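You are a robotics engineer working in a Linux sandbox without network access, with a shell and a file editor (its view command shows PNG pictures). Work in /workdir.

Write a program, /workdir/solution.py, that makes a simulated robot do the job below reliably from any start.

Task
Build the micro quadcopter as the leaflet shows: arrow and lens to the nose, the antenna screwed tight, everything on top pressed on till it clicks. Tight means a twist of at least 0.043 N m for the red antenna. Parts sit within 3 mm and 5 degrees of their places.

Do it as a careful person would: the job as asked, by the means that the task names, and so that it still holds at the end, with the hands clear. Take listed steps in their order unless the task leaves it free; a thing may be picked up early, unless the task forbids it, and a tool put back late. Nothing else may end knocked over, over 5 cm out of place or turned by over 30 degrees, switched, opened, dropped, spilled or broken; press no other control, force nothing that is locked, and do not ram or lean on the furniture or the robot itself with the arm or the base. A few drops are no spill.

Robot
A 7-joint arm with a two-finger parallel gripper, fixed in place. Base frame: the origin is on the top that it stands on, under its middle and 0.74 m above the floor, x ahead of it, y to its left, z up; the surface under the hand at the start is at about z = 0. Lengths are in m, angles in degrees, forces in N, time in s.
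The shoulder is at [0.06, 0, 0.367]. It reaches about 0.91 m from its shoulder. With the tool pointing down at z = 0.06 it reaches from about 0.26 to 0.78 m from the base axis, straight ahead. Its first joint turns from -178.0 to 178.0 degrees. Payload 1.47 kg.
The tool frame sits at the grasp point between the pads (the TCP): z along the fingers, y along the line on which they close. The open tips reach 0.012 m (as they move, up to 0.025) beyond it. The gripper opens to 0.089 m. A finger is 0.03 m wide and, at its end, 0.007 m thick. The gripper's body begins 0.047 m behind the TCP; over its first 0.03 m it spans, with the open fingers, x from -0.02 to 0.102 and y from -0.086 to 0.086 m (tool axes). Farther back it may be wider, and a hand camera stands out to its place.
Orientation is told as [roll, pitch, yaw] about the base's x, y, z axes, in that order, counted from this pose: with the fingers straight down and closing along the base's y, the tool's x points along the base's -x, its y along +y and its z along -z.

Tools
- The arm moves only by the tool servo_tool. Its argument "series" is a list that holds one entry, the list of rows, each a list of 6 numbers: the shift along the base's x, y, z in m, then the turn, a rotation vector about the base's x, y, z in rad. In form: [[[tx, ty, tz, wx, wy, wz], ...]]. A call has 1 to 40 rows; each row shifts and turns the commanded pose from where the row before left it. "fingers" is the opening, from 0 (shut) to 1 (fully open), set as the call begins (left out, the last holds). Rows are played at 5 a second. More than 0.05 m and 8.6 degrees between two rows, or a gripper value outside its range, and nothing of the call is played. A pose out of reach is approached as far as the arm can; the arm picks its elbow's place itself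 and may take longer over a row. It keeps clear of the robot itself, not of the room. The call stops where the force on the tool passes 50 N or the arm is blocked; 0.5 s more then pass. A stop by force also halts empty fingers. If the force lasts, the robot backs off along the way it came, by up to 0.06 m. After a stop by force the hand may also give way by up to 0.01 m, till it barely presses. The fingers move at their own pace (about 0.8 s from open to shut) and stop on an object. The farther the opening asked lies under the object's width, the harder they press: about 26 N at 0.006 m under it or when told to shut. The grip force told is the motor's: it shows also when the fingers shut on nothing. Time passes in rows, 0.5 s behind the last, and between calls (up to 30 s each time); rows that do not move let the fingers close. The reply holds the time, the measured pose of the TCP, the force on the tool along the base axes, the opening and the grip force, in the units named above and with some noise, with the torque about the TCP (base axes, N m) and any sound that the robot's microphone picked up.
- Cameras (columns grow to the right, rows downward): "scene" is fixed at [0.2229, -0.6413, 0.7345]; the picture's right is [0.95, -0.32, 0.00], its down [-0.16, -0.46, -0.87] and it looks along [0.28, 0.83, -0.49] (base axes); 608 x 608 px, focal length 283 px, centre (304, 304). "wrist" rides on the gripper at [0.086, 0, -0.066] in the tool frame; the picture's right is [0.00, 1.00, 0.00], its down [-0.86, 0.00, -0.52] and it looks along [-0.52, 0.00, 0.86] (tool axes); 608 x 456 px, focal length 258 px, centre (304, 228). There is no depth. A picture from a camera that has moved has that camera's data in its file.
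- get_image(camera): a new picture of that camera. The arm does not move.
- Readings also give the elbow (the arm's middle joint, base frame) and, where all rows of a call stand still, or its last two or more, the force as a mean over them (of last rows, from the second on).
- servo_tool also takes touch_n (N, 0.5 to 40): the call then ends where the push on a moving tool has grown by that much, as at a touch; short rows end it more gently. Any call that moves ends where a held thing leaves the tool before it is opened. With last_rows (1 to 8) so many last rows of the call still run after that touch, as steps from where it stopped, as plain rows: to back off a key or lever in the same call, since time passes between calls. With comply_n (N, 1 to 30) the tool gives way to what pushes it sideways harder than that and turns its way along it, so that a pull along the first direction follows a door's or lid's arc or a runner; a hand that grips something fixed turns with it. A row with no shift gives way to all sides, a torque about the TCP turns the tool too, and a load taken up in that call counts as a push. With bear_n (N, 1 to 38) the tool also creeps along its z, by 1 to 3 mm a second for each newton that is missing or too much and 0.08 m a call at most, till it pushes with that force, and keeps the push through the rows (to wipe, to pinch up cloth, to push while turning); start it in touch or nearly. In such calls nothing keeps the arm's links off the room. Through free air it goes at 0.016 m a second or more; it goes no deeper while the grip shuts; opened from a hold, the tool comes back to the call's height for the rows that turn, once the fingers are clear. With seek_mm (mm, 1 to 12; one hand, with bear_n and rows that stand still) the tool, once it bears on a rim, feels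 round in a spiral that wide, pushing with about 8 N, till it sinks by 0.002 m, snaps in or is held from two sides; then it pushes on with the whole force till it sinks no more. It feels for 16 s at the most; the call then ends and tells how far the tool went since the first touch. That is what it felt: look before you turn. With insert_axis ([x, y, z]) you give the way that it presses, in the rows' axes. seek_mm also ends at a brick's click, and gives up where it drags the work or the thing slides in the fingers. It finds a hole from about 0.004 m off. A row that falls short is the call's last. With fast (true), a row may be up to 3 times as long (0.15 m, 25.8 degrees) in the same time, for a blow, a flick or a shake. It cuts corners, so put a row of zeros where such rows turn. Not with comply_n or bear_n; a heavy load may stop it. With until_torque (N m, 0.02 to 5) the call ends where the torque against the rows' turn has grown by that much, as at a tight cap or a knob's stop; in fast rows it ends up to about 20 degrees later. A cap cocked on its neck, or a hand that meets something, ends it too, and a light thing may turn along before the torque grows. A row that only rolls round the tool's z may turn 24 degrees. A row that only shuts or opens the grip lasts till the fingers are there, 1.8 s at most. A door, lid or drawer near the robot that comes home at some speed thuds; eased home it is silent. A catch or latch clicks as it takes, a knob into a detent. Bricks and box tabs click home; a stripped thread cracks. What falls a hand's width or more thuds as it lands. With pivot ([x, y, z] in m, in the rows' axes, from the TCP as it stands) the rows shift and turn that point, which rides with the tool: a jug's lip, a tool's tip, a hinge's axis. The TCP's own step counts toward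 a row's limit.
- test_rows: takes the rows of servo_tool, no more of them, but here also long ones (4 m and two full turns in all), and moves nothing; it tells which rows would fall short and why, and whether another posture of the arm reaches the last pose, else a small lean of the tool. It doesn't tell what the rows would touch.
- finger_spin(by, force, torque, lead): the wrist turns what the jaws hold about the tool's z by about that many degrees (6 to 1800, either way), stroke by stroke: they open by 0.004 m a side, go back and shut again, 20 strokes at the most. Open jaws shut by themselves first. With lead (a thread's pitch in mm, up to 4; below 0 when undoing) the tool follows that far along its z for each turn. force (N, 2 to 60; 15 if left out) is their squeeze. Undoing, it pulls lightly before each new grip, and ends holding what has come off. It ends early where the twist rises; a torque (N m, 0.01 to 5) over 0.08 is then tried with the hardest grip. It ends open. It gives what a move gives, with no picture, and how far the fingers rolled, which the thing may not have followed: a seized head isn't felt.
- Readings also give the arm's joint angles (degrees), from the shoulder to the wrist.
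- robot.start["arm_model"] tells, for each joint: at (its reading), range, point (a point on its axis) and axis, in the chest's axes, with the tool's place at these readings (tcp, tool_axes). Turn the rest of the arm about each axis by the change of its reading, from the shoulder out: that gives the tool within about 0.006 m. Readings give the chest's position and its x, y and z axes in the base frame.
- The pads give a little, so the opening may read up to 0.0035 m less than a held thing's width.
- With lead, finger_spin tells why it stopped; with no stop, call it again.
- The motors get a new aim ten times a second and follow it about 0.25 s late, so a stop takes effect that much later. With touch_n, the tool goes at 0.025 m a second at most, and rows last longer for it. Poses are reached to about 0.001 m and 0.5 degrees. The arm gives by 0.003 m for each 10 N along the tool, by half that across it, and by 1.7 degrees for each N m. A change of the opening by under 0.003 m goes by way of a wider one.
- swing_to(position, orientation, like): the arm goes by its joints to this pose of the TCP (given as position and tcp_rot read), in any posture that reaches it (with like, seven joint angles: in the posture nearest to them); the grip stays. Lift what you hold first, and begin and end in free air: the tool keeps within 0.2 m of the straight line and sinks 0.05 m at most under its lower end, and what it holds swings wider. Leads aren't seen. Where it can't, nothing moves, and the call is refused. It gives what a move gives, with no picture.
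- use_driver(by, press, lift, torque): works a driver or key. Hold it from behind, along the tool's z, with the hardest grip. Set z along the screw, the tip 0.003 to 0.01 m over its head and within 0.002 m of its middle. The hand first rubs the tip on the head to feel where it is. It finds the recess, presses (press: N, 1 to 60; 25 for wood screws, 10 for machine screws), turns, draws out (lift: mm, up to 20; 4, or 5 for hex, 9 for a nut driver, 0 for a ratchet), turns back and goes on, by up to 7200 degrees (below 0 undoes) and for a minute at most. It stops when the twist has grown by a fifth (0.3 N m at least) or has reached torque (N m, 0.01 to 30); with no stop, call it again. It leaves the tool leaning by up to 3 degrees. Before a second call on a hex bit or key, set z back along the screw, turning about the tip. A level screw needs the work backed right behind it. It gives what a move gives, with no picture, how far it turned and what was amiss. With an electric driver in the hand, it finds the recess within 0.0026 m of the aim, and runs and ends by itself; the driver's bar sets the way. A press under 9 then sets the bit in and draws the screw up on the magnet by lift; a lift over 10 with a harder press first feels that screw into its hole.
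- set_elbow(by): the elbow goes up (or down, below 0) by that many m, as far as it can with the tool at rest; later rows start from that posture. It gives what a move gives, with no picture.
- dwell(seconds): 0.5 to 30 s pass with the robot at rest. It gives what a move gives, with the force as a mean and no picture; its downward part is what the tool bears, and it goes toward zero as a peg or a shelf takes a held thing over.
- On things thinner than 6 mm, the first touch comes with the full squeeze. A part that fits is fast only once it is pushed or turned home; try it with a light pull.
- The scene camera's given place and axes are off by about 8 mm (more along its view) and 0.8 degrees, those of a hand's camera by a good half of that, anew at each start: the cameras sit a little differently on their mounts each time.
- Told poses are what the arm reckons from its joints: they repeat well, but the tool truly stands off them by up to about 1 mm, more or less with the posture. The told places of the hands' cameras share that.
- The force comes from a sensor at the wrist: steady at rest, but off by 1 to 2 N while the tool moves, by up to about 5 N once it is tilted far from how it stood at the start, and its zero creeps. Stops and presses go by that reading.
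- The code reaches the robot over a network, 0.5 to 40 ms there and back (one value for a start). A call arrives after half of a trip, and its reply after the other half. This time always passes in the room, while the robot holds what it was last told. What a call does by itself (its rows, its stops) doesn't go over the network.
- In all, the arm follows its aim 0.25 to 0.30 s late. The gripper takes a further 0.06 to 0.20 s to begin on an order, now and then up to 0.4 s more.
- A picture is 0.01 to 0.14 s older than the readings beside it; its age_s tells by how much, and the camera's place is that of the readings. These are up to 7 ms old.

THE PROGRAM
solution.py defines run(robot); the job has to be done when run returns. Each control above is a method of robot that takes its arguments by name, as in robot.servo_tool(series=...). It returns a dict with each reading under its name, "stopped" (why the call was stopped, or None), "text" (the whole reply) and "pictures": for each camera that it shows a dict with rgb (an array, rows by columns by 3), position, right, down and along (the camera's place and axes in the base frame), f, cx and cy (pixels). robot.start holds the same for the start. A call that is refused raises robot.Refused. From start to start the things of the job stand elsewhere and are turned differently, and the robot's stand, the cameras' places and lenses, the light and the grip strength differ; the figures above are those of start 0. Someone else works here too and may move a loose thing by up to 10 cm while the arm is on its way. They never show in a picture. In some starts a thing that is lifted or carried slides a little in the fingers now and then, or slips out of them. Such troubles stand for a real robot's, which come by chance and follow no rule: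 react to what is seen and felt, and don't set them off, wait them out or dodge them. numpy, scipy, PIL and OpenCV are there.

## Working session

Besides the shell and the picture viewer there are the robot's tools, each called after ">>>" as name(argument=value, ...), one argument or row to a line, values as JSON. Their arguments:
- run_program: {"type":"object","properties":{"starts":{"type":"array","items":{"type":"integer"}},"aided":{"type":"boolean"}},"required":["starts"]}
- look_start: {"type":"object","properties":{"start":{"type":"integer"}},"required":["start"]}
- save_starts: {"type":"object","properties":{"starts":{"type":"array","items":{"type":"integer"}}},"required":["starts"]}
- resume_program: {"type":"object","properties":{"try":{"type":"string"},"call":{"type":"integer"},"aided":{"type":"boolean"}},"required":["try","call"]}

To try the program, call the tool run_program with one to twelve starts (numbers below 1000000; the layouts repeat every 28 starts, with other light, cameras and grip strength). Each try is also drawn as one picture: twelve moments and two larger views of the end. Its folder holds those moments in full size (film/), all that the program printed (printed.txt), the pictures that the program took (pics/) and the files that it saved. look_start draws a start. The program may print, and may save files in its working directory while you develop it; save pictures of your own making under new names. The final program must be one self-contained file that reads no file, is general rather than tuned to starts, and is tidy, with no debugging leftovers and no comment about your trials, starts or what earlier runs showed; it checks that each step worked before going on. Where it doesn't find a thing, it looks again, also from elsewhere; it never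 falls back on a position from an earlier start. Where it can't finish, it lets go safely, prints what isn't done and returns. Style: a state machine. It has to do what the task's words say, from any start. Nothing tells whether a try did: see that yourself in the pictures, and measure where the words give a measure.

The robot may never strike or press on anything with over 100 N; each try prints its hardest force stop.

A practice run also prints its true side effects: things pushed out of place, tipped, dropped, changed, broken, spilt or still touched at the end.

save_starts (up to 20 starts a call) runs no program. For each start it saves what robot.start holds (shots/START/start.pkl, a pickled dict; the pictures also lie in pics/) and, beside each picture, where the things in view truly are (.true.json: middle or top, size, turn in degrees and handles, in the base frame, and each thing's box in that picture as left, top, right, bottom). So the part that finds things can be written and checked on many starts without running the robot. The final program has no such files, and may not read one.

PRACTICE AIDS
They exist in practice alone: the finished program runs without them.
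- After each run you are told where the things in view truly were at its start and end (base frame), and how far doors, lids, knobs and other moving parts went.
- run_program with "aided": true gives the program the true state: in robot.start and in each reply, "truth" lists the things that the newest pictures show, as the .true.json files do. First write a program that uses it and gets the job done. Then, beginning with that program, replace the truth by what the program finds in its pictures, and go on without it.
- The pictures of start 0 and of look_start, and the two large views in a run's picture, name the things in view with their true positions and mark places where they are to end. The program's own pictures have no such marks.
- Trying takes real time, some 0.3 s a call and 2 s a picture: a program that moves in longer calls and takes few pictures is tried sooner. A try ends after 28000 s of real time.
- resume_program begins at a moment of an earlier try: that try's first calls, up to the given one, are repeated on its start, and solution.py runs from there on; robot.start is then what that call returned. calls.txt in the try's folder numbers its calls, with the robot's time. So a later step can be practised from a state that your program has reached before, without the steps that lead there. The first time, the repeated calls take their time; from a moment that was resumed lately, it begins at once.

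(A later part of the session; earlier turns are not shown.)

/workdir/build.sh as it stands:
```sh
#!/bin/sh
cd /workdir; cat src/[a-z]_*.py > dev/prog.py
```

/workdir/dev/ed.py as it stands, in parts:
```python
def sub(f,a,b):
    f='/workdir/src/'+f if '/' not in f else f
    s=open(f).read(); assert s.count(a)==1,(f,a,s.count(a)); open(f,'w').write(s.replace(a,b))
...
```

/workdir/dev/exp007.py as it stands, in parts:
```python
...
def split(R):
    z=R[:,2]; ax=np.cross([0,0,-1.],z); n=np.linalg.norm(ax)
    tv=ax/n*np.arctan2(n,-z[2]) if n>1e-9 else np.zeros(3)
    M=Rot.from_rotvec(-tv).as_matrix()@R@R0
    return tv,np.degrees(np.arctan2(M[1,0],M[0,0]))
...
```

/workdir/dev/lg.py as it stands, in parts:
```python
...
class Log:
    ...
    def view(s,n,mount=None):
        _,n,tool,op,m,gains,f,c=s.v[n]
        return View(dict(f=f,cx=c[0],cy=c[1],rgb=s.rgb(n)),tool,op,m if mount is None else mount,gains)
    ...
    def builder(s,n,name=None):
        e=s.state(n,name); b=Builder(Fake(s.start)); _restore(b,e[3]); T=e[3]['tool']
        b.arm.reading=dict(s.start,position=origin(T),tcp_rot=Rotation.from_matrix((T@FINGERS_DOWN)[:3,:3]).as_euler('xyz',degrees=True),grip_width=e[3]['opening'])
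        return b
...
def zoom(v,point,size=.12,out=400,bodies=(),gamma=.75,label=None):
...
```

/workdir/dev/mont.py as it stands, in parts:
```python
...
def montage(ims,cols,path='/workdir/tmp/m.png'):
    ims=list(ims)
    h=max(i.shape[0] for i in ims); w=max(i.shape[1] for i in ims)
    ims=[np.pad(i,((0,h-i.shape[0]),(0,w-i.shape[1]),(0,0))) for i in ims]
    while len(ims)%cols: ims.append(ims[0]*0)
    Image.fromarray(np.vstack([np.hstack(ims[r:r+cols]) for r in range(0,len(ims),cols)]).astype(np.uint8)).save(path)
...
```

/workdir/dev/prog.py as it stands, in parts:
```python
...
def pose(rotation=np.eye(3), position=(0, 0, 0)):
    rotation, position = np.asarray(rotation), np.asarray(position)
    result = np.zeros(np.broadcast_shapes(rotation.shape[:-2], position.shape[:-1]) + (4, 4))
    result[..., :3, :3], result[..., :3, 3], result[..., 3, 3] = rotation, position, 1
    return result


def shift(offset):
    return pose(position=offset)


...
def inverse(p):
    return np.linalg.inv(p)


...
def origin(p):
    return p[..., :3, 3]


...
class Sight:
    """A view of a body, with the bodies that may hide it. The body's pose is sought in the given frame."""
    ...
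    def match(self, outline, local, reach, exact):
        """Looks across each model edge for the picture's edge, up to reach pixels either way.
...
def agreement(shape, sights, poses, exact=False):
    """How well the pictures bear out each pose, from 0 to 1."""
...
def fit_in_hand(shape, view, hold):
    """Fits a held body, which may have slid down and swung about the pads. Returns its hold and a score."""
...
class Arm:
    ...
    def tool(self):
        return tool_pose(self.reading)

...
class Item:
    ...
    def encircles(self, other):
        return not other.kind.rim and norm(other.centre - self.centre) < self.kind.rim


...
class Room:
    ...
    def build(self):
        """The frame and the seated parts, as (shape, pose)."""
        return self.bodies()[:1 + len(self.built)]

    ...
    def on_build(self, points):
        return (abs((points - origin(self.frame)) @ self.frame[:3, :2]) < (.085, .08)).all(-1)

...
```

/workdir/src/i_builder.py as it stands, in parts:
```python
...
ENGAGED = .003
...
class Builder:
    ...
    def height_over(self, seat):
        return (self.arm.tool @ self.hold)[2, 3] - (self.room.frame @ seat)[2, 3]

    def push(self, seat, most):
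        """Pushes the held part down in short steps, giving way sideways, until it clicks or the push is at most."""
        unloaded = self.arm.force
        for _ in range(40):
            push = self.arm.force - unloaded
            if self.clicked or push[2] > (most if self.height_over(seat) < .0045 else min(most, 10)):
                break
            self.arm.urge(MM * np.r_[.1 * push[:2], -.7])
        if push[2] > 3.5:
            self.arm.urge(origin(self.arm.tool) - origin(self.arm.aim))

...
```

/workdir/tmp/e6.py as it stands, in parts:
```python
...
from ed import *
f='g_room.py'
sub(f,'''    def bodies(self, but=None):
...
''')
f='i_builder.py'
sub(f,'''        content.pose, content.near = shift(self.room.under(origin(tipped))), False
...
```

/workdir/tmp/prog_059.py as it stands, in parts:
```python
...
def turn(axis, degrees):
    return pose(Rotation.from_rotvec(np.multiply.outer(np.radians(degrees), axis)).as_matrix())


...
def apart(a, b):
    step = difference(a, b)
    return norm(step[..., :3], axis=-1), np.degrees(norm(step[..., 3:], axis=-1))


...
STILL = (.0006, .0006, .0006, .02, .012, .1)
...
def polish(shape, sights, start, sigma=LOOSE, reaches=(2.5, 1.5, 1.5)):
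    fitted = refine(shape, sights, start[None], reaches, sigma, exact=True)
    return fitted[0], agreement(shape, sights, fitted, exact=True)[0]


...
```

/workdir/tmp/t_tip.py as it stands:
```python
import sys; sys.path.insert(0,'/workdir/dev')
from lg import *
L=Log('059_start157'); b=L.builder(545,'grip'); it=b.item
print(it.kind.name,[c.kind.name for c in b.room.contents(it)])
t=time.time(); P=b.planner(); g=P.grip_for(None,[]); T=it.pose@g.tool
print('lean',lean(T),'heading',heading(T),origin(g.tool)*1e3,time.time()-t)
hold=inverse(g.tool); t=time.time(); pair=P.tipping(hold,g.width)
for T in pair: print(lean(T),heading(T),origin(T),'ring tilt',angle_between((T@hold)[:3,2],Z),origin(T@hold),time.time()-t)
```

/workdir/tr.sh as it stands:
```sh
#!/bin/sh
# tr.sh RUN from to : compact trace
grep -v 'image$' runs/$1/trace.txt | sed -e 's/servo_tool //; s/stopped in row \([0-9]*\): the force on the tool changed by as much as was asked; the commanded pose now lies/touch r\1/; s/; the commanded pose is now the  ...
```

```bash
cd /workdir && ./tr.sh 059_start152 312 392 200 | grep -v "^  #.*fingers: 1.0\|set_elbow\|^     " | cut -c1-200 | head -75; grep -n "#34[59] " runs/059_start152/trace.txt | cut -c1-330
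```

```text
== grip #312 t=552.8 tries=0 built=9 orange propeller (691.5,183.7,18.1) tilt 0.0 yaw -34.2 score 0.86
  grip_for 0.4s direct=True w=11.4 open=27.4 lean=0 slant=0 heading=-50 at=[ 0.   0.  28.4]
  #313 t=555.0 1 {fingers: 0.308} p=[0.6647,0.1816,0.0953] rot=[20.0,0.4,-74.8] F=[0.1,-0.9,-0.2] w=0.0276 g=0.0 j=[6,42,9,107,-23,13,-72]
  #315 t=560.0 22 p=[0.6913,0.184,0.0864] rot=[0.2,0.1,145.7] F=[-0.4,-0.4,0.1] w=0.0276 g=0.1 j=[27,56,-15,75,16,51,42]
  confirm True (691.5,183.8,18.1) tilt 0.0 yaw -34.2
  #318 t=562.3 8 {touch_n: 4} p=[0.691,0.1844,0.0466] rot=[0.1,0.1,145.8] F=[-0.4,-0.3,0.1] w=0.0276 g=0.1 j=[26,60,-14,74,17,48,42]
  #319 t=563.4 1 {fingers: 0.0} p=[0.6911,0.1844,0.0466] rot=[0.1,-0.4,145.8] F=[0.2,-0.2,-0.1] w=0.012 g=22.1 j=[26,61,-14,73,17,49,42]
  #320 t=564.7 4 p=[0.6906,0.1845,0.086] rot=[0.1,-0.4,145.8] F=[0.1,-0.6,-0.5] w=0.012 g=21.7 j=[26,56,-15,75,16,52,42]
  hold moved 10.30 turned 30.8 score 0.35 part (691.7,180.7,47.8) tilt 25.4 yaw -51.6
== seat #321 t=564.7 tries=0 built=9 orange propeller (691.5,183.8,18.1) tilt 0.0 yaw -34.2 score 0.86
  #323 t=568.2 13 p=[0.3884,0.2397,0.1072] rot=[-9.0,-24.3,-160.8] F=[-0.1,0.0,1.1] w=0.012 g=21.9 j=[30,26,0,121,16,56,1]
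  hold moved 0.37 turned 1.1 score 0.33 part (375.5,238.6,71.0) tilt 0.3 yaw 0.8
  frame (425.5,280.1,26.0) tilt 0.0 yaw -0.1
  #325 t=569.5 3 {touch_n: 3} p=[0.3881,0.2398,0.0964] rot=[-9.0,-24.3,-161.9] F=[0.1,0.0,0.5] w=0.012 g=21.6 j=[30,28,0,121,17,55,1]
  #326 t=571.3 6 {touch_n: 3} p=[0.3881,0.2398,0.0905] rot=[-8.9,-24.3,-161.9] F=[0.2,0.2,0.5] w=0.012 g=21.7 j=[30,28,0,121,17,54,1]
  #327 t=572.0 1 p=[0.3881,0.2399,0.0893] rot=[-8.9,-24.3,-161.9] F=[0.1,-0.3,0.5] w=0.012 g=22.3 j=[30,29,0,121,17,54,1]
  #328 t=572.7 1 p=[0.3881,0.2399,0.0895] rot=[-8.9,-24.2,-161.9] F=[0.1,0.0,0.5] w=0.012 g=22.0 j=[30,29,0,121,17,54,1]
  #329 t=573.4 1 p=[0.3883,0.2399,0.0884] rot=[-8.9,-24.2,-161.9] F=[-0.1,0.0,0.8] w=0.012 g=21.7 j=[30,29,0,121,17,54,1]
  #330 t=574.2 1 p=[0.3882,0.2399,0.0873] rot=[-8.9,-24.3,-161.9] F=[0.1,0.2,0.4] w=0.012 g=21.3 j=[30,29,0,121,17,53,1]
  #331 t=574.9 1 p=[0.3883,0.2399,0.0874] rot=[-8.9,-24.2,-161.9] F=[0.1,-0.1,0.5] w=0.012 g=21.8 j=[30,29,0,121,17,53,1]
  #332 t=575.6 1 p=[0.3882,0.24,0.0864] rot=[-8.9,-24.2,-161.9] F=[0.0,0.2,0.2] w=0.012 g=21.9 j=[30,29,0,121,17,53,1]
  #333 t=576.3 1 p=[0.388,0.2397,0.0852] rot=[-8.9,-24.3,-161.9] F=[0.2,0.1,0.5] w=0.012 g=22.1 j=[30,29,0,121,17,53,1]
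  #334 t=577.1 1 p=[0.3881,0.2398,0.0853] rot=[-8.9,-24.2,-161.9] F=[0.3,0.2,0.5] w=0.012 g=22.5 j=[30,29,0,121,17,53,1]
  #335 t=577.8 1 p=[0.3879,0.2396,0.0841] rot=[-8.9,-24.2,-161.9] F=[0.4,-0.2,0.5] w=0.012 g=21.5 j=[30,29,0,121,17,53,1]
  #336 t=578.5 1 p=[0.388,0.2398,0.0831] rot=[-8.9,-24.3,-161.9] F=[0.1,0.3,0.8] w=0.012 g=21.9 j=[30,30,0,121,17,53,0]
  #337 t=579.2 1 p=[0.388,0.2398,0.0831] rot=[-8.9,-24.2,-161.9] F=[0.2,0.1,0.8] w=0.012 g=22.2 j=[30,30,0,121,17,53,0]
  #338 t=580.0 1 p=[0.3884,0.2399,0.0826] rot=[-8.9,-24.2,-161.9] F=[0.4,-0.1,1.5] w=0.012 g=22.3 j=[30,30,0,121,17,53,0]
  #339 t=580.7 1 p=[0.3889,0.2399,0.0821] rot=[-8.9,-24.3,-161.9] F=[0.5,-0.1,2.7] w=0.012 g=22.1 j=[30,30,0,121,17,53,0]
  #340 t=581.4 1 p=[0.3891,0.24,0.0818] rot=[-9.0,-24.1,-161.9] F=[1.6,-0.1,4.3] w=0.012 g=21.8 j=[30,30,0,121,17,53,0]
  #341 t=582.1 1 p=[0.3891,0.24,0.0818] rot=[-9.0,-24.1,-161.9] F=[1.6,0.0,4.3] w=0.012 g=22.2 j=[30,30,0,121,17,53,0]
  #342 t=582.9 1 p=[0.3894,0.2402,0.0818] rot=[-9.0,-24.3,-161.8] F=[0.4,0.0,7.5] w=0.012 g=21.6 j=[30,30,0,121,17,53,0]
  #343 t=583.6 1 p=[0.3894,0.2403,0.0818] rot=[-9.0,-24.3,-161.9] F=[0.8,-1.2,8.1] w=0.012 g=21.9 j=[30,30,0,121,17,53,0]
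  #344 t=584.3 1 p=[0.3895,0.2403,0.0817] rot=[-9.0,-24.3,-161.9] F=[-0.1,-1.6,10.5] w=0.012 g=21.8 j=[30,30,0,120,17,53,0]
  #345 t=585.0 1 p=[0.3899,0.2404,0.0815] rot=[-9.0,-24.3,-161.8] F=[0.0,-0.2,9.4] w=0.012 g=22.4 j=[30,30,0,120,17,53,0] HEARD pop
  #346 t=585.8 1 p=[0.3907,0.24,0.0808] rot=[-9.0,-24.3,-161.8] F=[0.6,-0.9,11.7] w=0.012 g=21.9 j=[30,30,0,120,17,53,0]
  #347 t=586.5 1 p=[0.3908,0.2399,0.0807] rot=[-9.0,-24.3,-161.9] F=[0.9,-1.0,11.5] w=0.012 g=22.3 j=[30,30,0,120,17,53,0]
  #348 t=587.2 1 p=[0.3899,0.2396,0.0785] rot=[-9.0,-24.5,-161.9] F=[0.7,-0.5,9.1] w=0.012 g=21.5 j=[30,30,0,120,17,53,0] HEARD snap
  #349 t=587.9 1 p=[0.3901,0.2401,0.0783] rot=[-8.9,-24.2,-162.0] F=[2.5,-0.5,0.0] w=0.012 g=21.7 j=[30,30,0,120,17,52,0] HEARD pop
  pressed clicked=True height -9.2
  #350 t=589.0 1 {fingers: 0.207} p=[0.3896,0.24,0.0782] rot=[-8.9,-24.3,-162.0] F=[-0.8,-0.3,0.6] w=0.0188 g=0.1 j=[30,30,0,120,17,52,0] HEARD snap
  #351 t=590.4 4 p=[0.3911,0.235,0.1176] rot=[-8.9,-24.2,-162.0] F=[-0.5,-0.2,0.3] w=0.0188 g=0.1 j=[29,25,0,121,16,57,1]
== check #351 t=590.4 tries=0 built=9 orange propeller (377.2,239.2,42.1) tilt 0.1 yaw -0.4 score 0.86
  on_seat False clicked=True score 0.07 off (-0.0,0.0,0.2) tilt 0.0 yaw 0.8
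  on_seat False clicked=True score 0.05 off (0.0,0.1,-0.5) tilt 0.0 yaw -0.4
  !! check: the orange propeller is not fast on its seat
== choose #358 t=596.7 tries=1 built=9 orange propeller (375.4,238.2,51.3) tilt 0.0 yaw -0.1 score 0.86
== refind_frame #358 t=596.7 tries=1 built=9 orange propeller (375.4,238.2,51.3) tilt 0.0 yaw -0.1 score 0.86
  follow_frame 1.0s (425.5,280.1,26.0) tilt 0.0 yaw -0.1
== choose #364 t=603.7 tries=1 built=9 
== inspect #364 t=603.7 tries=1 built=9 orange propeller (375.4,238.2,51.3) tilt 0.0 yaw -0.1 score 0.86
== grip #370 t=611.5 tries=1 built=9 orange propeller (385.3,244.1,41.9) tilt 57.3 yaw -22.5 score 0.71
  grip_for 58.8s direct=False w=1.0 open=17.0 lean=51 slant=67 heading=-71 at=[-34.5 -20.5  12.3]
  #371 t=643.0 1 {fingers: 0.191} p=[0.3714,0.2415,0.1336] rot=[-0.1,0.0,-60.0] F=[0.2,-0.5,0.2] w=0.0168 g=0.0 j=[38,8,-1,145,0,27,-82]
  #373 t=649.2 28 p=[0.3663,0.2307,0.1201] rot=[-27.3,-45.3,157.5] F=[-0.4,-1.4,0.3] w=0.0168 g=0.0 j=[25,24,-11,134,61,64,-2]
  confirm True (385.4,244.1,41.6) tilt 57.0 yaw -21.6
  #376 t=651.7 9 {touch_n: 4} p=[0.3747,0.2399,0.0826] rot=[-27.3,-45.3,158.1] F=[-0.3,-1.6,0.3] w=0.0168 g=0.1 j=[24,32,-9,129,64,63,-5]
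  #377 t=652.8 1 {fingers: 0.0} p=[0.3747,0.2397,0.0825] rot=[-27.7,-45.2,158.4] F=[-0.3,-1.3,0.0] w=0.0008 g=17.5 j=[24,32,-9,129,64,63,-5]
  #378 t=654.1 4 p=[0.3651,0.2299,0.1199] rot=[-27.7,-45.2,158.4] F=[-0.2,-1.9,0.1] w=0.0008 g=17.3 j=[24,24,-11,134,61,65,-2]
  hold moved 0.50 turned 2.3 score 0.76 part (375.7,234.5,79.5) tilt 58.4 yaw -21.5
== set_down #379 t=654.1 tries=1 built=9 orange propeller (385.4,244.1,41.6) tilt 57.0 yaw -21.6 score 0.71
  #381 t=659.9 22 p=[0.5509,0.2531,0.0731] rot=[20.7,0.5,-161.7] F=[0.2,-0.2,0.0] w=0.0008 g=17.6 j=[54,44,-22,103,-6,41,23]
  hold moved 0.86 turned 0.5 score 0.68 part (587.1,252.7,51.5) tilt 90.5 yaw 17.8
  #383 t=661.7 6 {touch_n: 3} p=[0.5507,0.2532,0.0506] rot=[20.7,0.5,-161.7] F=[0.7,-0.2,0.2] w=0.0008 g=17.3 j=[53,47,-22,102,-6,39,24]
  #384 t=663.2 5 {touch_n: 2} p=[0.5508,0.2535,0.047] rot=[20.7,0.5,-161.7] F=[0.7,0.1,0.4] w=0.0008 g=16.6 j=[53,48,-22,102,-6,39,24]
  #385 t=664.4 1 {fingers: 0.169} p=[0.5508,0.2535,0.0469] rot=[20.7,0.5,-161.7] F=[0.7,0.2,0.3] w=0.0148 g=0.1 j=[53,48,-22,102,-6,39,24]
  #386 t=665.9 5 p=[0.5461,0.2672,0.0842] rot=[20.7,0.5,-161.7] F=[-0.3,-0.6,0.1] w=0.0148 g=0.1 j=[56,44,-24,102,-5,43,23]
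== choose #386 t=665.9 tries=2 built=9 orange propeller (587.0,253.1,25.4) tilt 90.5 yaw 17.8 score 0.71
== refind_frame #386 t=665.9 tries=2 built=9 orange propeller (587.0,253.1,25.4) tilt 90.5 yaw 17.8 score 0.71
  follow_frame 1.3s (425.5,280.1,26.0) tilt 0.0 yaw -0.1
== choose #392 t=673.2 tries=2 built=9 
== inspect #392 t=673.2 tries=2 built=9 orange propeller (350.3,152.2,18.1) tilt 0.0 yaw -170.7 score 0.86
411:  #345 t=585.0 servo_tool 1 {} p=[0.3899, 0.2404, 0.0815] rot=[-9.0, -24.3, -161.8] F=[0.0, -0.2, 9.4] w=0.012 g=22.4 j=[30, 30, 0, 120, 17, 53, 0] HEARD pop
415:  #349 t=587.9 servo_tool 1 {} p=[0.3901, 0.2401, 0.0783] rot=[-8.9, -24.2, -162.0] F=[2.5, -0.5, 0.0] w=0.012 g=21.7 j=[30, 30, 0, 120, 17, 52, 0] HEARD pop
```

```bash
cd /workdir && ./tr.sh 059_start153 214 230 170 | grep -v "^  #.*fingers: 1.0\|set_elbow\|^     " | head -16;  ./tr.sh 059_start155 256 272 170 | grep -v "^  #.*fingers: 1.0\|set_elbow\|^     " | head -16
```

```text
== grip #216 t=392.7 tries=0 built=5 duct (291.6,237.4,18.0) tilt 0.0 yaw 53.8 score 0.81
  grip_for 0.9s direct=True w=58.0 open=74.0 lean=10 slant=10 heading=-7 at=[ 2.2 -0.6 29. ]
  #217 t=396.4 1 {fingers: 0.832} p=[0.284,0.2435,0.1165] rot=[0.2,0.0,-44.9] F=[0.4,0.4,0.8] w=0.0741 g=0.1 j=[39,2,8,158,-1,20,-87]
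  #219 t=400.3 16 p=[0.2944,0.2386,0.0872] rot=[0.0,-10.2,-141.2] F=[0.2,-0.2,2.3] w=0.0741 g=0.1 j=[46,13,-1,148,3,30,4]
  confirm True (291.5,237.4,18.0) tilt 0.0 yaw 53.6
  #222 t=403.0 9 {touch_n: 4} p=[0.2933,0.2393,0.0466] rot=[0.0,-10.2,-141.5] F=[0.9,0.0,1.6] w=0.0741 g=0.1 j=[46,21,0,147,4,22,4]
  #223 t=404.5 1 {fingers: 0.0} p=[0.2932,0.2393,0.0466] rot=[0.0,-10.2,-141.5] F=[0.9,0.2,1.3] w=0.0 g=21.8 j=[46,21,0,147,4,22,4]
  #224 t=406.1 1 {fingers: 0.832} p=[0.2932,0.2393,0.0466] rot=[0.0,-10.2,-141.5] F=[1.0,0.2,1.0] w=0.0741 g=0.1 j=[46,21,0,147,4,22,4]
  #225 t=407.6 5 p=[0.2939,0.2389,0.086] rot=[0.0,-10.0,-141.5] F=[0.3,0.5,1.0] w=0.0741 g=0.1 j=[46,13,-1,148,3,29,4]
  !! grip: the fingers missed the duct
== choose #225 t=407.6 tries=1 built=5 duct (291.5,237.4,18.0) tilt 0.0 yaw 53.6 score 0.81
== inspect #225 t=407.6 tries=1 built=5 duct (286.5,153.8,18.0) tilt 0.0 yaw 116.6 score 0.78
== grip #258 t=500.3 tries=0 built=7 duct (334.7,125.1,18.0) tilt 0.0 yaw 74.3 score 0.66
  grip_for 0.8s direct=True w=58.0 open=74.0 lean=10 slant=10 heading=5 at=[ 1.6 -1.6 29. ]
  #259 t=504.8 1 {fingers: 0.832} p=[0.3342,0.1269,0.1043] rot=[0.0,0.0,0.0] F=[0.2,-0.2,0.0] w=0.0736 g=0.1 j=[29,1,-4,163,0,16,-156]
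  #261 t=510.1 23 p=[0.3367,0.1258,0.0869] rot=[0.2,-10.0,-150.9] F=[0.1,-0.1,0.0] w=0.0736 g=0.0 j=[33,9,-8,154,1,27,-4]
  confirm True (334.7,125.2,18.0) tilt 0.0 yaw 74.3
  #264 t=512.9 8 {touch_n: 4} p=[0.3366,0.1261,0.0467] rot=[0.2,-10.0,-150.8] F=[0.3,-0.1,0.0] w=0.0736 g=0.0 j=[34,18,-8,153,5,19,-8]
  #265 t=514.2 1 {fingers: 0.0} p=[0.3368,0.1263,0.0472] rot=[-0.1,-9.9,-150.8] F=[0.4,-0.2,-0.1] w=0.0 g=23.0 j=[34,18,-7,153,6,19,-8]
  #266 t=515.8 1 {fingers: 0.832} p=[0.3368,0.1262,0.0471] rot=[-0.1,-9.9,-150.8] F=[0.5,-0.2,-0.1] w=0.0736 g=0.0 j=[34,18,-7,153,6,19,-8]
  #267 t=517.4 5 p=[0.3362,0.1262,0.0868] rot=[-0.1,-9.9,-150.8] F=[0.4,-0.2,-0.5] w=0.0736 g=0.0 j=[35,9,-9,154,2,27,-6]
  !! grip: the fingers missed the duct
== choose #267 t=517.4 tries=1 built=7 duct (334.7,125.2,18.0) tilt 0.0 yaw 74.3 score 0.66
== inspect #267 t=517.4 tries=1 built=7 duct (501.6,80.9,14.1) tilt 27.4 yaw 90.2 score 0.70
```

```bash
cd /workdir && cat > tmp/s1.py <<'EOF'
import re,glob,numpy as np
H=[]
for d in sorted(glob.glob('runs/0[3-5]*')):
    try: t=open(d+'/trace.txt').read().split('\n')
    except: continue
    st=''
    for i,l in enumerate(t):
        if l.startswith('=='): st=l
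        m=re.match(r'  pressed clicked=(\w+) height (\S+)',l)
        if m: H.append((float(m[2]),m[1],d[5:],st.split('built=')[1][:18]))
        m=re.match(r'  hold moved (\S+) turned (\S+) score (\S+)',l)
        if m and (float(m[1])>3 or float(m[2])>6) and st.split()[1] in('grip','seat'):
            nxt=[x for x in t[i+1:i+90] if x.startswith('==') or '!!' in x or 'pressed' in x or 'on_seat' in x][:4]
            print(d[5:].ljust(13),st.split()[1],st.split('built=')[1][:18].ljust(18),m[1],m[2],m[3],'|',' ; '.join(re.sub(r'#.*','',x.strip())[:34] for x in nxt))
H.sort(); print(H[:10]); print(len(H))
EOF
python tmp/s1.py | cut -c1-220
```

```text
031_start77   grip 1 camera (654.8,27 4.07 0.8 0.66 | == set_down  ; == inspect  ; == grip  ; == seat 
031_start93   grip 3 battery (555.4,1 9.19 4.7 0.70 | == seat  ; !! seat: the battery slipped out o ; == find_fallen  ; == choose 
031_start93   seat 11 green propeller 0.40 15.0 0.41 | == seat  ; pressed clicked=True height 0.5 ; == check  ; on_seat True clicked=True score 0.
031_start94   grip 12 orange propelle 1.15 7.6 0.61 | == set_down  ; == inspect  ; == grip  ; == seat 
035_start92   seat 6 duct (367.9,155. 4.15 1.2 0.72 | == seat  ; pressed clicked=True height 1.1 ; == check  ; on_seat True clicked=True score 0.
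035_start95   seat 2 cover (400.2,218 10.21 1.3 0.63 | == seat  ; pressed clicked=True height 0.9 ; == check  ; on_seat True clicked=True score 0.
035_start97   seat 9 orange propeller 1.03 8.8 0.53 | == seat  ; pressed clicked=True height -0.4 ; == check  ; on_seat True clicked=True score 0.
042_start101  grip 12 orange propelle 5.29 14.8 0.55 | == set_down  ; == inspect  ; == grip  ; == seat 
042_start102  grip 2 cover (682.0,405 3.95 12.7 0.61 | == set_down  ; == inspect  ; == grip  ; == seat 
050_start111  grip 12 orange propelle 1.33 6.3 0.64 | == set_down  ; == inspect  ; == grip  ; == seat 
050_start114  seat 7 duct (201.8,244. 5.68 6.3 0.75 | == seat  ; pressed clicked=True height 1.1 ; == check  ; on_seat True clicked=True score 0.
050_start118  seat 2 cover (756.1,107 3.94 1.3 0.72 | == seat  ; pressed clicked=True height 0.6 ; == check  ; on_seat True clicked=True score 0.
055_start124  grip 11 green propeller 1.92 7.4 0.52 | == set_down  ; == inspect  ; == grip  ; == seat 
055_start126  seat 3 battery (637.1,2 3.09 0.5 0.73 | == seat  ; == press  ; == check  ; on_seat True clicked=True score 0.
055_start126  seat 10 green propeller 0.65 15.4 0.36 | == seat  ; pressed clicked=True height -0.7 ; == check  ; on_seat True clicked=True score 0.
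055_start130  grip 2 cover (681.9,404 2.77 11.0 0.66 | == set_down  ; == inspect  ; == grip  ; == seat 
055_start133  seat 2 cover (628.3,104 5.29 0.7 0.69 | == seat  ; pressed clicked=True height 0.8 ; == check  ; on_seat True clicked=True score 0.
056_start134  grip 11 green propeller 3.75 12.6 0.61 | == set_down  ; == inspect  ; == grip  ; == seat 
056_start139  seat 5 duct (486.4,346. 4.34 0.7 0.76 | == seat  ; pressed clicked=True height 1.5 ; == check  ; on_seat True clicked=True score 0.
056_start139  grip 12 orange propelle 1.42 10.6 0.52 | == set_down  ; == inspect  ; == grip  ; == seat 
059_start152  grip 9 orange propeller 10.30 30.8 0.35 | == seat  ; pressed clicked=True height -9.2 ; == check  ; on_seat False clicked=True score 0
059_start152  grip 12 orange propelle 3.19 8.8 0.63 | == set_down  ; == inspect  ; == grip  ; == seat 
059_start157  grip 3 battery (698.1,1 11.10 9.0 0.84 | == set_down  ; == inspect  ; == grip  ; == seat 
059_start157  seat 4 antenna (611.5,3 3.15 0.7 0.54 | == seat  ; == screw  ; == check  ; on_seat True clicked=True score 0.
[(-9.2, 'True', '059_start152', '9 orange propeller'), (-2.6, 'True', '042_start108', '10 green propeller'), (-1.9, 'True', '035_start99', '11 green propeller'), (-1.5, 'True', '037_start95', '9 orange propeller'), (-1.4
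1002
```

```bash
cd /workdir && export OMP_NUM_THREADS=1 OPENBLAS_NUM_THREADS=1 && grep -n "def fit_in_hand" -A16 src/*.py | cut -d- -f3- ; cat > tmp/t_152.py <<'EOF'
import sys; sys.path.insert(0,'/workdir/dev')
from lg import *
L=Log('059_start152'); b=L.builder(321,'seat'); it=b.item; h0=inverse(b.plan.tool); h1=b.hold
ims=[]
for n in (321,324):
    v=L.view(n)
    print(n,[agreement(it.kind.shape,[Sight(v)],(v.tool@h)[None],True)[0] for h in (h0,h1)], [fit_in_hand(it.kind.shape,v,h)[1] for h in (h0,h1)])
    p=origin(v.tool@h0)
    ims+=[zoom(v,p,.08,400),zoom(v,p,.08,400,[(it.kind.shape,v.tool@h0)]),zoom(v,p,.08,400,[(it.kind.shape,v.tool@h1)])]
montage(ims,3)
EOF
python tmp/t_152.py
```

```text
src/d_search.py:99:def fit_in_hand(shape, view, hold):
    """Fits a held body, which may have slid down and swung about the pads. Returns its hold and a score."""
    closing = view.tool[:3, 1]
    level = shift(origin(view.tool)) @ turn(Z, np.degrees(np.arctan2(-closing[0], closing[1])))
    sights, guess = [Sight(view, in_hand=True, frame=level)], inverse(level) @ view.tool @ hold
    middle = shift(shape.middle)
    pivot = origin(guess @ middle)
    fits = [polish(shape, sights, guess, STILL, (4, 3, 2, 1.5))]
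    for sigma, swings in ((SLIDING, [0]), (SWINGING, [-25, 0, 25])):
        moves = shift(pivot - np.outer([0, .003, .007, .012], Z))[:, None] @ turn(Y, swings) @ shift(-pivot)
        poses = refine(shape, sights, moves.reshape(-1, 4, 4) @ guess, (10, 7, 5, 3), sigma)
        fits += [polish(shape, sights, p, sigma) for p in distinct(poses, agreement(shape, sights, poses), 2, 5)]

    def merit(fit):
        moved, turned = apart(guess @ middle, fit[0] @ middle)
        return fit[1] - .04 * ramp(moved, .001, .002) - .14 * ramp(turned, 1, 10)

321 [np.float64(0.11148521948557166), np.float64(0.3691415737653017)] [np.float64(0.3816094229967502), np.float64(0.34757690204572084)]
324 [np.float64(0.21841950873932114), np.float64(0.339247887892271)] [np.float64(0.38944312014955196), np.float64(0.3254911537028098)]
```

View /workdir/tmp/m.png

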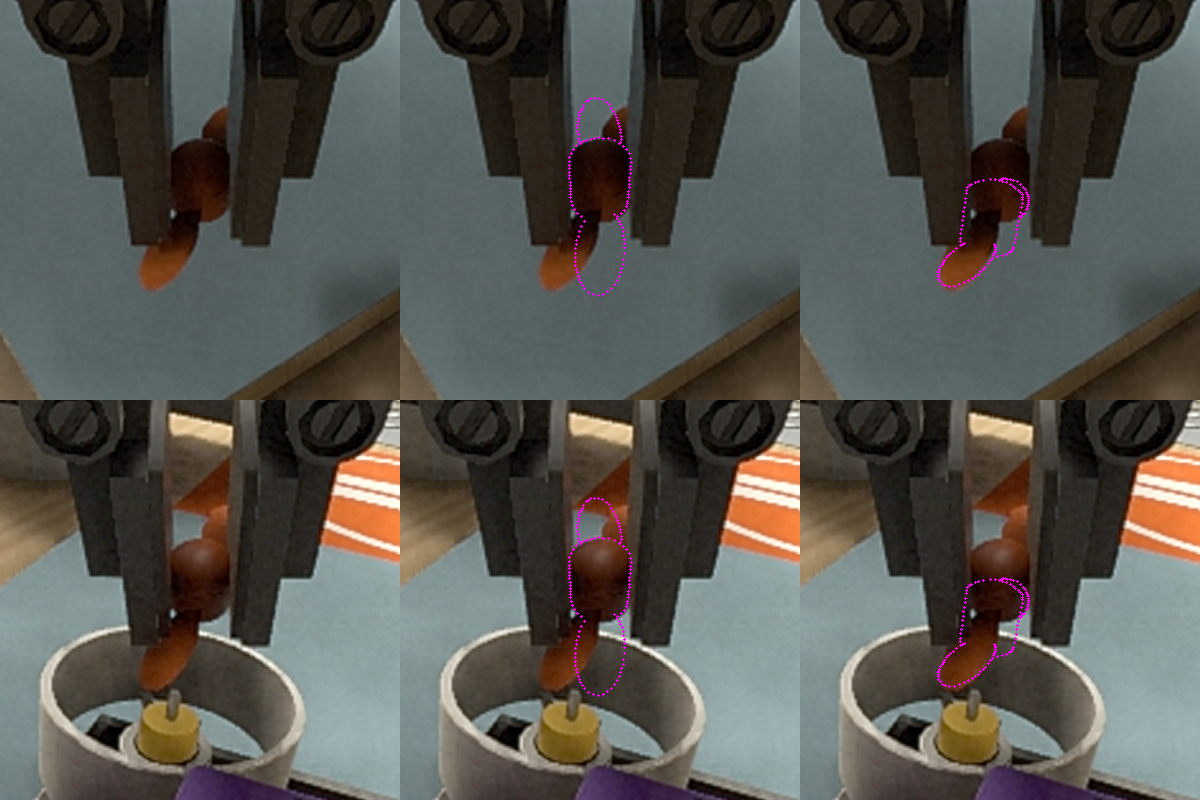

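```bash
cd /workdir && export OMP_NUM_THREADS=1 OPENBLAS_NUM_THREADS=1 && sed -n 97,118p src/d_search.py; grep -n "^STILL\|^SLIDING\|^SWINGING\|^FLAT\|^LEVEL\|SLIDING" src/*.py; grep -n "^def polish" -A12 src/*.py | cut -d- -f3-
```

```text
def fit_in_hand(shape, view, hold):
    """Fits a held body, which may have slid down and swung about the pads. Returns its hold and a score."""
    closing = view.tool[:3, 1]
    level = shift(origin(view.tool)) @ turn(Z, np.degrees(np.arctan2(-closing[0], closing[1])))
    sights, guess = [Sight(view, in_hand=True, frame=level)], inverse(level) @ view.tool @ hold
    middle = shift(shape.middle)
    pivot = origin(guess @ middle)
    fits = [polish(shape, sights, guess, STILL, (4, 3, 2, 1.5))]
    for sigma, swings in ((SLIDING, [0]), (SWINGING, [-25, 0, 25])):
        moves = shift(pivot - np.outer([0, .003, .007, .012], Z))[:, None] @ turn(Y, swings) @ shift(-pivot)
        poses = refine(shape, sights, moves.reshape(-1, 4, 4) @ guess, (10, 7, 5, 3), sigma)
        fits += [polish(shape, sights, p, sigma) for p in distinct(poses, agreement(shape, sights, poses), 2, 5)]

    def merit(fit):
        moved, turned = apart(guess @ middle, fit[0] @ middle)
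        return fit[1] - .04 * ramp(moved, .001, .002) - .14 * ramp(turned, 1, 10)

    fitted, score = max(fits, key=merit)
    return inverse(view.tool) @ level @ fitted, score
src/c_vision.py:173:FLAT = (.02, .02, 1e-5, 1e-4, 1e-4, 1)
src/c_vision.py:174:LEVEL = (.02, .02, .01, .02, .02, 1)
src/c_vision.py:175:STILL = (.0006, .0006, .0006, .02, .012, .1)
src/c_vision.py:176:SLIDING = (.0006, .0006, .005, .02, .012, .1)
src/c_vision.py:177:SWINGING = (.0006, .0006, .005, .02, .5, .3)
src/d_search.py:107:    for sigma, swings in ((SLIDING, [0]), (SWINGING, [-25, 0, 25])):
src/c_vision.py:227:def polish(shape, sights, start, sigma=LOOSE, reaches=(2.5, 1.5, 1.5)):
    fitted = refine(shape, sights, start[None], reaches, sigma, exact=True)
    return fitted[0], agreement(shape, sights, fitted, exact=True)[0]


def best_fit(fits):
    return max(fits, key=lambda fit: fit[1])


def locate(shape, sight, guess, sigma):
    """The best fit of a body that may stand a few cm beside the guess, with its score."""
    offsets = np.linspace(-.032, .032, 9)
    poses = refine(shape, [sight], shift(grid(offsets, offsets, [0])) @ guess, (8, 6, 4, 3, 2), sigma)
```

```bash
cd /workdir && export OMP_NUM_THREADS=1 OPENBLAS_NUM_THREADS=1 && cat > tmp/e7.py <<'EOF'
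import sys; sys.path.insert(0,'/workdir/dev')
from ed import *
f='d_search.py'
sub(f,'''which may have slid down and swung about the pads. Returns its hold and a score."""''','''which may have spun, slid down or swung about the pads. Returns its hold and a score."""''')
sub(f,'''    fits = [polish(shape, sights, guess, STILL, (4, 3, 2, 1.5))]
''','''    fits = [polish(shape, sights, spun, STILL, (4, 3, 2, 1.5)) for spun in guess @ turn(Z, [0, -15, 15, -28, 28])]
''')
f='i_builder.py'
sub(f,'''            push = self.arm.force - unloaded
            if self.clicked or push[2] > (most if self.height_over(seat) < .0045 else min(most, 10)):
''','''            push, height = self.arm.force - unloaded, self.height_over(seat)
            if self.clicked or height < -ENGAGED or push[2] > (most if height < .0045 else min(most, 10)):
''')
EOF
python tmp/e7.py && ./build.sh && cat > tmp/t_spin.py <<'EOF'
import sys; sys.path.insert(0,'/workdir/dev'); sys.path.insert(0,'/workdir/tmp')
from lg import *
import prog_059 as old
part=int(sys.argv[1]); n=ch=0
for d in sorted(glob.glob('/workdir/runs/059*'))[part::2]:
    L=Log(d.split('/')[-1])
    for e in L.states:
        if e[1] not in('seat','set_down') or e[3]['hold'] is None or e[2]+1 not in L.v and e[2] not in L.v: continue
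        b=L.builder(e[2],e[1]); k=e[2] if e[2] in L.v else e[2]+1
        if not b.item or ('propeller' not in b.item.kind.name and e[2]%3): continue
        v=L.view(k); h0=inverse(b.plan.tool); s=b.item.kind.shape
        (a,sa),(c,sc)=old.fit_in_hand(s,v,h0),fit_in_hand(s,v,h0); n+=1
        m,t=apart(a,c)
        if m>.0005 or t>2: ch+=1; print(d[-12:],k,b.item.kind.name,f'old {np.multiply(apart(h0,a),(1e3,1))} {sa:.2f} new {np.multiply(apart(h0,c),(1e3,1))} {sc:.2f}',flush=True)
print(n,ch)
EOF
(timeout 100 python tmp/t_spin.py 0 & timeout 100 python tmp/t_spin.py 1; wait)
```

```text
059_start152 321 orange propeller old [ 0.51 22.06] 0.38 new [ 0.33 21.22] 0.41
059_start152 514 orange propeller old [3.91 9.32] 0.62 new [ 2.83 14.52] 0.72
51 2
49 0
```

```bash
cd /workdir && export OMP_NUM_THREADS=1 OPENBLAS_NUM_THREADS=1 && cat > tmp/t_152b.py <<'EOF'
import sys; sys.path.insert(0,'/workdir/dev'); sys.path.insert(0,'/workdir/tmp')
from lg import *
import prog_059 as old
L=Log('059_start152'); b=L.builder(321,'seat'); s=b.item.kind.shape; v=L.view(321); rng=np.random.default_rng(0)
for _ in range(8):
    h0=shift(rng.normal(0,.0004,3))@turn(Y,rng.normal(0,.5))@inverse(b.plan.tool)
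    print([(np.multiply(apart(h0,h),(1e3,1)).round(1).tolist(),round(float(sc),2)) for h,sc in (old.fit_in_hand(s,v,h0),fit_in_hand(s,v,h0))])
EOF
python tmp/t_152b.py; ./build.sh && cp dev/prog.py solution.py && cp -r src tmp/src_061 && cp solution.py tmp/prog_061.py && awk 'length>120{print FILENAME": "FNR}' solution.py; python -m pyflakes solution.py 2>&1 | head; python -c "import ast;ast.parse(open('/workdir/solution.py').read())"; wc -l solution.py; sed -n 1,30p solution.py; diff tmp/prog_056.py solution.py
```

```text
[([0.4, 22.1], 0.38), ([0.2, 21.2], 0.41)]
[([0.2, 4.7], 0.18), ([0.2, 20.8], 0.4)]
[([1.2, 21.7], 0.41), ([0.8, 21.2], 0.41)]
[([2.2, 22.5], 0.38), ([1.3, 21.4], 0.41)]
[([0.4, 19.7], 0.32), ([0.3, 20.9], 0.41)]
[([1.2, 20.9], 0.4), ([0.7, 21.0], 0.41)]
[([0.5, 22.0], 0.38), ([0.3, 21.4], 0.41)]
[([1.1, 22.1], 0.39), ([0.7, 21.2], 0.41)]
python3.13: No module named pyflakes
2372 solution.py
"""Builds the micro quadcopter.

The wrist camera finds the frame and the parts by fitting solid models to its pictures. A planner
picks grips that clear the surroundings, and sets a part down to grip it anew where no single grip
takes it to its seat. A state machine takes the parts in the leaflet's order and checks every step.

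Poses are 4x4 matrices. Lengths are in m and angles in degrees; only the models are drawn in mm.
"""
from contextlib import suppress
from dataclasses import dataclass, field, replace
from enum import Enum, auto
from functools import cached_property, lru_cache, partial
from itertools import chain, compress, islice, product

import cv2
import numpy as np
from scipy.spatial import ConvexHull, KDTree
from scipy.spatial.transform import Rotation

cv2.setNumThreads(1)


# ---------------------------------------------------------------------------------------- geometry

MM = 0.001
X, Y, Z = np.eye(3)
norm = np.linalg.norm


def unit(v):
755c755
<     """Fits a held body, which may have slid down and swung about the pads. Returns its hold and a score."""
---
>     """Fits a held body, which may have spun, slid down or swung about the pads. Returns its hold and a score."""
761c761
<     fits = [polish(shape, sights, guess, STILL, (4, 3, 2, 1.5))]
---
>     fits = [polish(shape, sights, spun, STILL, (4, 3, 2, 1.5)) for spun in guess @ turn(Z, [0, -15, 15, -28, 28])]
975a976
>     berth: float = 0  # an extra gap that the fingers keep from the build as they let it go
1028c1029
<                 spins=range(0, 120, 30), symmetry=3, lead=.021, balance=.0095, rim=.028)
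---
>                 spins=range(0, 120, 30), symmetry=3, lead=.021, balance=.0095, rim=.028, berth=.0025)
1147a1149,1151
>     def under(self, point):
>         return np.r_[point[:2], self.ground_height(point)]
> 
1161a1166,1170
>     def parts(self, but=None):
>         """The parts, seated or loose, except one and what lies in it."""
>         left_out = [but, *self.contents(but)] if but else []
>         return [item for item in self.built + self.loose if item not in left_out]
> 
1163,1165c1172,1173
<         """The frame and the parts, seated or loose, as (shape, pose)."""
<         parts = [(item.kind.shape, item.pose) for item in self.built + self.loose if item is not but]
<         return [(self.frame_shape, self.frame), *parts]
---
>         """The frame and the parts, as (shape, pose)."""
>         return [(self.frame_shape, self.frame), *[(item.kind.shape, item.pose) for item in self.parts(but)]]
1185a1194,1197
>     def contents(self, ring):
>         """The loose parts that lie in an upright ring. Its spokes carry them along."""
>         return [item for item in self.loose if ring.pose[2, 2] > .5 and ring.encircles(item)]
> 
1200,1201c1212
<         gaps = [MM, MM] + [MM if item in self.built else 2 * MM if item.near else 6 * MM
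<                            for item in self.built + self.loose if item is not but]
---
>         gaps = [MM, MM] + [MM if item in self.built else 2 * MM if item.near else 6 * MM for item in self.parts(but)]
1439c1450
< MOST_LEAN, MOST_SLANT, STANDOFF, RELEASE = 67, 42, .04, .007
---
> MOST_LEAN, MOST_SLANT, STANDOFF, RELEASE = 72, 42, .04, .007
1489c1500,1510
< def ways_down(kind, grips, width, most_tilt=180, slack=0):
---
> def tipping_cost(_kind, grips, _width):
>     """For each grip, the cost of tipping a ring until it faces downward."""
>     return 8 * ramp(lean(grips), 60, 20)
> 
> 
> def overhang(corners, ledge):
>     """How much lower the ground is under each corner of the hand, with its body held out beyond a ledge."""
>     return ledge * (corners[:, 2] < -.04)
> 
> 
> def ways_down(kind, grips, width, most_tilt=180, slack=0, ledge=0.):
1496c1517,1518
<     corners, tips = kind.shape.corners[ConvexHull(kind.shape.corners).vertices], np.arange(0, 75, 5)
---
>     corners, outline = kind.shape.corners[ConvexHull(kind.shape.corners).vertices], hand(width)[0].corners
>     tips = np.arange(0, 75, 5)
1506c1528,1529
<         room = (up @ hand(width)[0].corners.T).min(-1) + (own_up * origin(grips[k])).sum(-1) - lowest
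---
>         underside = (up @ outline.T + overhang(outline, ledge)).min(-1)
>         room = underside + (own_up * origin(grips[k])).sum(-1) - lowest
1508a1532,1533
>         short_of_balance = 5 * falls_right.sum(0) - tips[:, None]
>         cost += 2 * ramp(short_of_balance, 15, 5) * (tips > 0)[:, None]
1609c1634,1635
<             if all(self.clear(tool, width, margin) for tool in tools):
---
>             if (all(self.clear(tool, width, margin) for tool in tools)
>                     and self.misses(hand(width + RELEASE)[0], tools[0], self.obstacles, step.kind.berth + margin)):
1662c1688,1689
<         return next(chain(self.righting_grips(item, failed), *moving), None)
---
>         best = self.grips(item, tipping_cost, failed) if self.room.contents(item) else self.righting_grips(item, failed)
>         return next(chain(best, *moving), None)
1678c1705
<     def rests(self, grip, width):
---
>     def rests(self, grip, width, ledge):
1681c1708
<         (cost,), (up,), (rest,) = ways_down(kind, grip[None], width, slack=1)
---
>         (cost,), (up,), (rest,) = ways_down(kind, grip[None], width, slack=1, ledge=ledge)
1685c1712,1713
<         lowest = min(transform(part, kind.shape.corners)[:, 2].min(), transform(attitude, hands)[:, 2].min() - MM)
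---
>         heights = transform(attitude, hands)[:, 2] + overhang(hands, ledge) - MM
>         lowest = min(transform(part, kind.shape.corners)[:, 2].min(), heights.min())
1700,1702c1728,1735
<         """The tool's pose for putting the handled part down so that it can be righted, and the way out."""
<         first = None
<         for tool, way, lying in islice(self.rests(grip, width), 0, 120, 3):
---
>         """The tool's pose for putting the handled part down so that it can be righted, and the way out.
> 
>         A hand that hangs lower than the part is kept beyond the board's edge, if it can be.
>         """
>         level, stepped = (ways_down(self.handled.kind, grip[None], width, slack=1, ledge=ledge)[0][0]
>                           for ledge in (0, BOARD_TOP))
>         ledges, first = (BOARD_TOP, 0) if stepped < level - 1 else (0,), None
>         for tool, way, lying in chain(*(islice(self.rests(grip, width, ledge), 0, 120, 3) for ledge in ledges)):
1709a1743,1757
>     def tipping(self, hold, width):
>         """Two tool poses low over an open place: with the held ring level, and tipped as far as the hand can."""
>         points = np.vstack([hand(width)[0].corners, transform(hold, self.handled.kind.shape.corners)])
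>         level = align(hold[:3, 2], Z) @ shift(-origin(hold))
>         side = -np.sign(hold[0, 2])
>         tipped = level @ shift(origin(hold)) @ turn(Y, side * (lean(level) + MOST_LEAN - 2)) @ shift(-origin(hold))
>         both = np.array([shift((.01 - transform(tool, points)[:, 2].min()) * Z) @ tool for tool in (level, tipped)])
>         for spot in self.free_spots()[:40]:
>             pairs = shift(spot) @ turn(Z, np.arange(0, 360, 20))[:, None] @ both
>             pairs = pairs[self.reachable(pairs[:, 0]) & self.reachable(pairs[:, 1])]
>             for pair in pairs[np.argsort(strain(pairs).sum(1))]:
>                 if all(self.clear(tool, width, .005) for tool in pair):
>                     return pair
>         raise Setback(f'no room to empty the {self.handled.kind.name}')
> 
1792a1841
>     TIP_OUT = auto()
1846,1847c1895,1897
<         due = sum(item.kind.joint is Joint.CATCH for item in self.room.built)
<         return due - self.arm.snaps + len(self.arm.pops)
---
>         """How many catches were heard letting go, and not taking hold again."""
>         fitted = sum(step.kind.joint is Joint.CATCH for step in leaflet_steps() if step not in self.steps)
>         return len(self.arm.pops) - max(self.arm.snaps - fitted, 0)
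1950,1951c2000,2001
<             push = self.arm.force - unloaded
<             if self.clicked or push[2] > (most if self.height_over(seat) < .0045 else min(most, 10)):
---
>             push, height = self.arm.force - unloaded, self.height_over(seat)
>             if self.clicked or height < -ENGAGED or push[2] > (most if height < .0045 else min(most, 10)):
1956a2007,2021
>     def press_on(self, seated):
>         """Presses lightly on top of the part at this pose with the shut fingertips; returns whether there is room."""
>         top = seated @ shift(self.item.kind.shape.corners[:, 2].max() * Z)
>         tools = top @ turn(Z, [90, -90, 0, 180]) @ FINGERS_DOWN @ shift(-fingertip(0) * Z)
>         planner, tools = self.planner(), tools[np.argsort(strain(tools) + (0, 0, 2, 2))]
>         tool = next((tool for margin in (MM, -MM) for tool in tools if planner.clear(tool, 0, margin)), None)
>         if tool is None:
>             return False
>         self.arm.set_opening(0)
>         self.travel([shift(.015 * Z) @ tool])
>         if not self.move([shift(.004 * Z) @ tool], .004, touch_n=3):
>             self.move([shift(-.006 * Z) @ tool], .0007, touch_n=8)
>         self.rise(STANDOFF)
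>         return True
> 
1957a2023,2024
>         for content in self.room.contents(self.item):
>             content.pose = self.arm.tool @ self.hold @ inverse(self.item.pose) @ content.pose
2061c2128
<         if self.arm.pops and self.open_catches > self.lost_catches:
---
>         if self.open_catches > self.lost_catches:
2111a2179,2180
>         if room.contents(item):
>             return State.TIP_OUT
2193,2200c2262
<         top = self.room.frame @ self.step.seat @ shift(self.item.kind.shape.corners[:, 2].max() * Z)
<         tools = top @ turn(Z, [90, -90]) @ FINGERS_DOWN @ shift(-fingertip(0) * Z)
<         tool = tools[strain(tools).argmin()]
<         self.arm.set_opening(0)
<         self.travel([shift(.015 * Z) @ tool])
<         if not self.move([shift(.004 * Z) @ tool], .004, touch_n=3):
<             self.move([shift(-.006 * Z) @ tool], .0007, touch_n=8)
<         self.rise(STANDOFF)
---
>         self.press_on(self.room.frame @ self.step.seat)
2240,2242c2302,2304
<         """Grips and lightly presses the parts around the place where a catch let go, until one clicks."""
<         suspects = [item for item in self.room.built if item.kind.joint is Joint.CATCH]
<         for self.item in sorted(suspects, key=lambda item: norm(item.centre - self.arm.pops[-1]))[:5]:
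---
>         """Lightly presses the parts around the place where a catch let go, until none is open."""
>         suspects, pops = [item for item in self.room.built if item.kind.joint is Joint.CATCH], len(self.arm.pops)
>         for self.item in sorted(suspects, key=lambda item: norm(item.centre - self.arm.pops[-1])):
2245,2247c2307,2310
<                 self.grip_seated()
<                 self.push(inverse(self.room.frame) @ seated, 4)
<                 self.let_go(self.plan.opening, self.plan.way)
---
>                 if self.item.kind.rim or not self.press_on(seated):
>                     self.grip_seated()
>                     self.push(inverse(self.room.frame) @ seated, 4)
>                     self.let_go(self.plan.opening, self.plan.way)
2251c2314,2315
<         self.lost_catches += 1
---
>         self.tries += 4
>         self.lost_catches += len(self.arm.pops) == pops
2253a2318,2330
>     def tip_out(self):
>         """Empties the held ring low over an open place, and puts it down beside what has fallen out."""
>         content = self.room.contents(self.item)[0]
>         level, tipped = self.planner().tipping(self.hold, self.plan.width)
>         self.travel([level])
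>         self.travel([tipped])
>         self.move(shift(np.outer([1, 0, 1, 0, 2], .015 * Z)) @ tipped)
>         self.item.pose = self.arm.tool @ self.hold
>         content.pose, content.near = shift(self.room.under(origin(tipped))), False
>         self.set_down()
>         self.item = content
>         return State.FIND_FALLEN
> 
2271,2272c2348
<         below = self.item.centre
<         below[2] = self.room.ground_height(below) + .01
---
>         below = self.room.under(self.item.centre) + .01 * Z
2291c2367
<         undone = [step.kind.name for step in self.steps] + ['a catch that has let go'] * self.lost_catches
---
>         undone = [step.kind.name for step in self.steps] + ['a catch that has let go'] * self.open_catches
```

```bash
cd /workdir && export OMP_NUM_THREADS=1 OPENBLAS_NUM_THREADS=1 && cat > tmp/e8.py <<'EOF'
import sys; sys.path.insert(0,'/workdir/dev')
from ed import *
sub('g_room.py','''        """The loose parts that lie in an upright ring. Its spokes carry them along."""
        return [item for item in self.loose if ring.pose[2, 2] > .5 and ring.encircles(item)]
''','''        """The parts that lie in a ring which stands upright off the build. Its spokes carry them along."""
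        standing = ring.pose[2, 2] > .5 and not self.on_build(ring.centre)
        return [item for item in self.loose if standing and ring.encircles(item)]
''')
EOF
python tmp/e8.py && ./build.sh && python tmp/t_tip.py && cp dev/prog.py solution.py && rm -rf tmp/src_061 && cp -r src tmp/src_061 && cp solution.py tmp/prog_061.py && awk 'length>120{print FILENAME": "FNR}' solution.py; grep -n "trace\|pickle\|open(" solution.py; ls runs | sed 's/.*start//' | sort -n | uniq | tail -22 | tr '\n' ' '
```

```text
duct ['orange propeller']
lean 60.421904790154315 heading 58.45641560459546 [-2.18 -8.14 27.79] 0.9582149982452393
59.999999999999986 -83.43528407934758 [0.58 0.23 0.06] ring tilt 0.0 [0.59 0.22 0.03] 0.026465415954589844
70.00000000000001 -79.9435701671573 [0.6 0.2 0.1] ring tilt 130.0 [0.59 0.22 0.12] 0.02686762809753418
138 139 140 141 142 143 144 145 146 147 148 149 150 151 152 153 154 155 156 157 165 193 
```

```bash
cd /workdir && ./build.sh && cmp dev/prog.py solution.py && cmp solution.py tmp/prog_061.py && wc solution.py && python -c "import ast;ast.parse(open('solution.py').read())" && echo ok
```

```text
  2373  14101 118107 solution.py
ok
```

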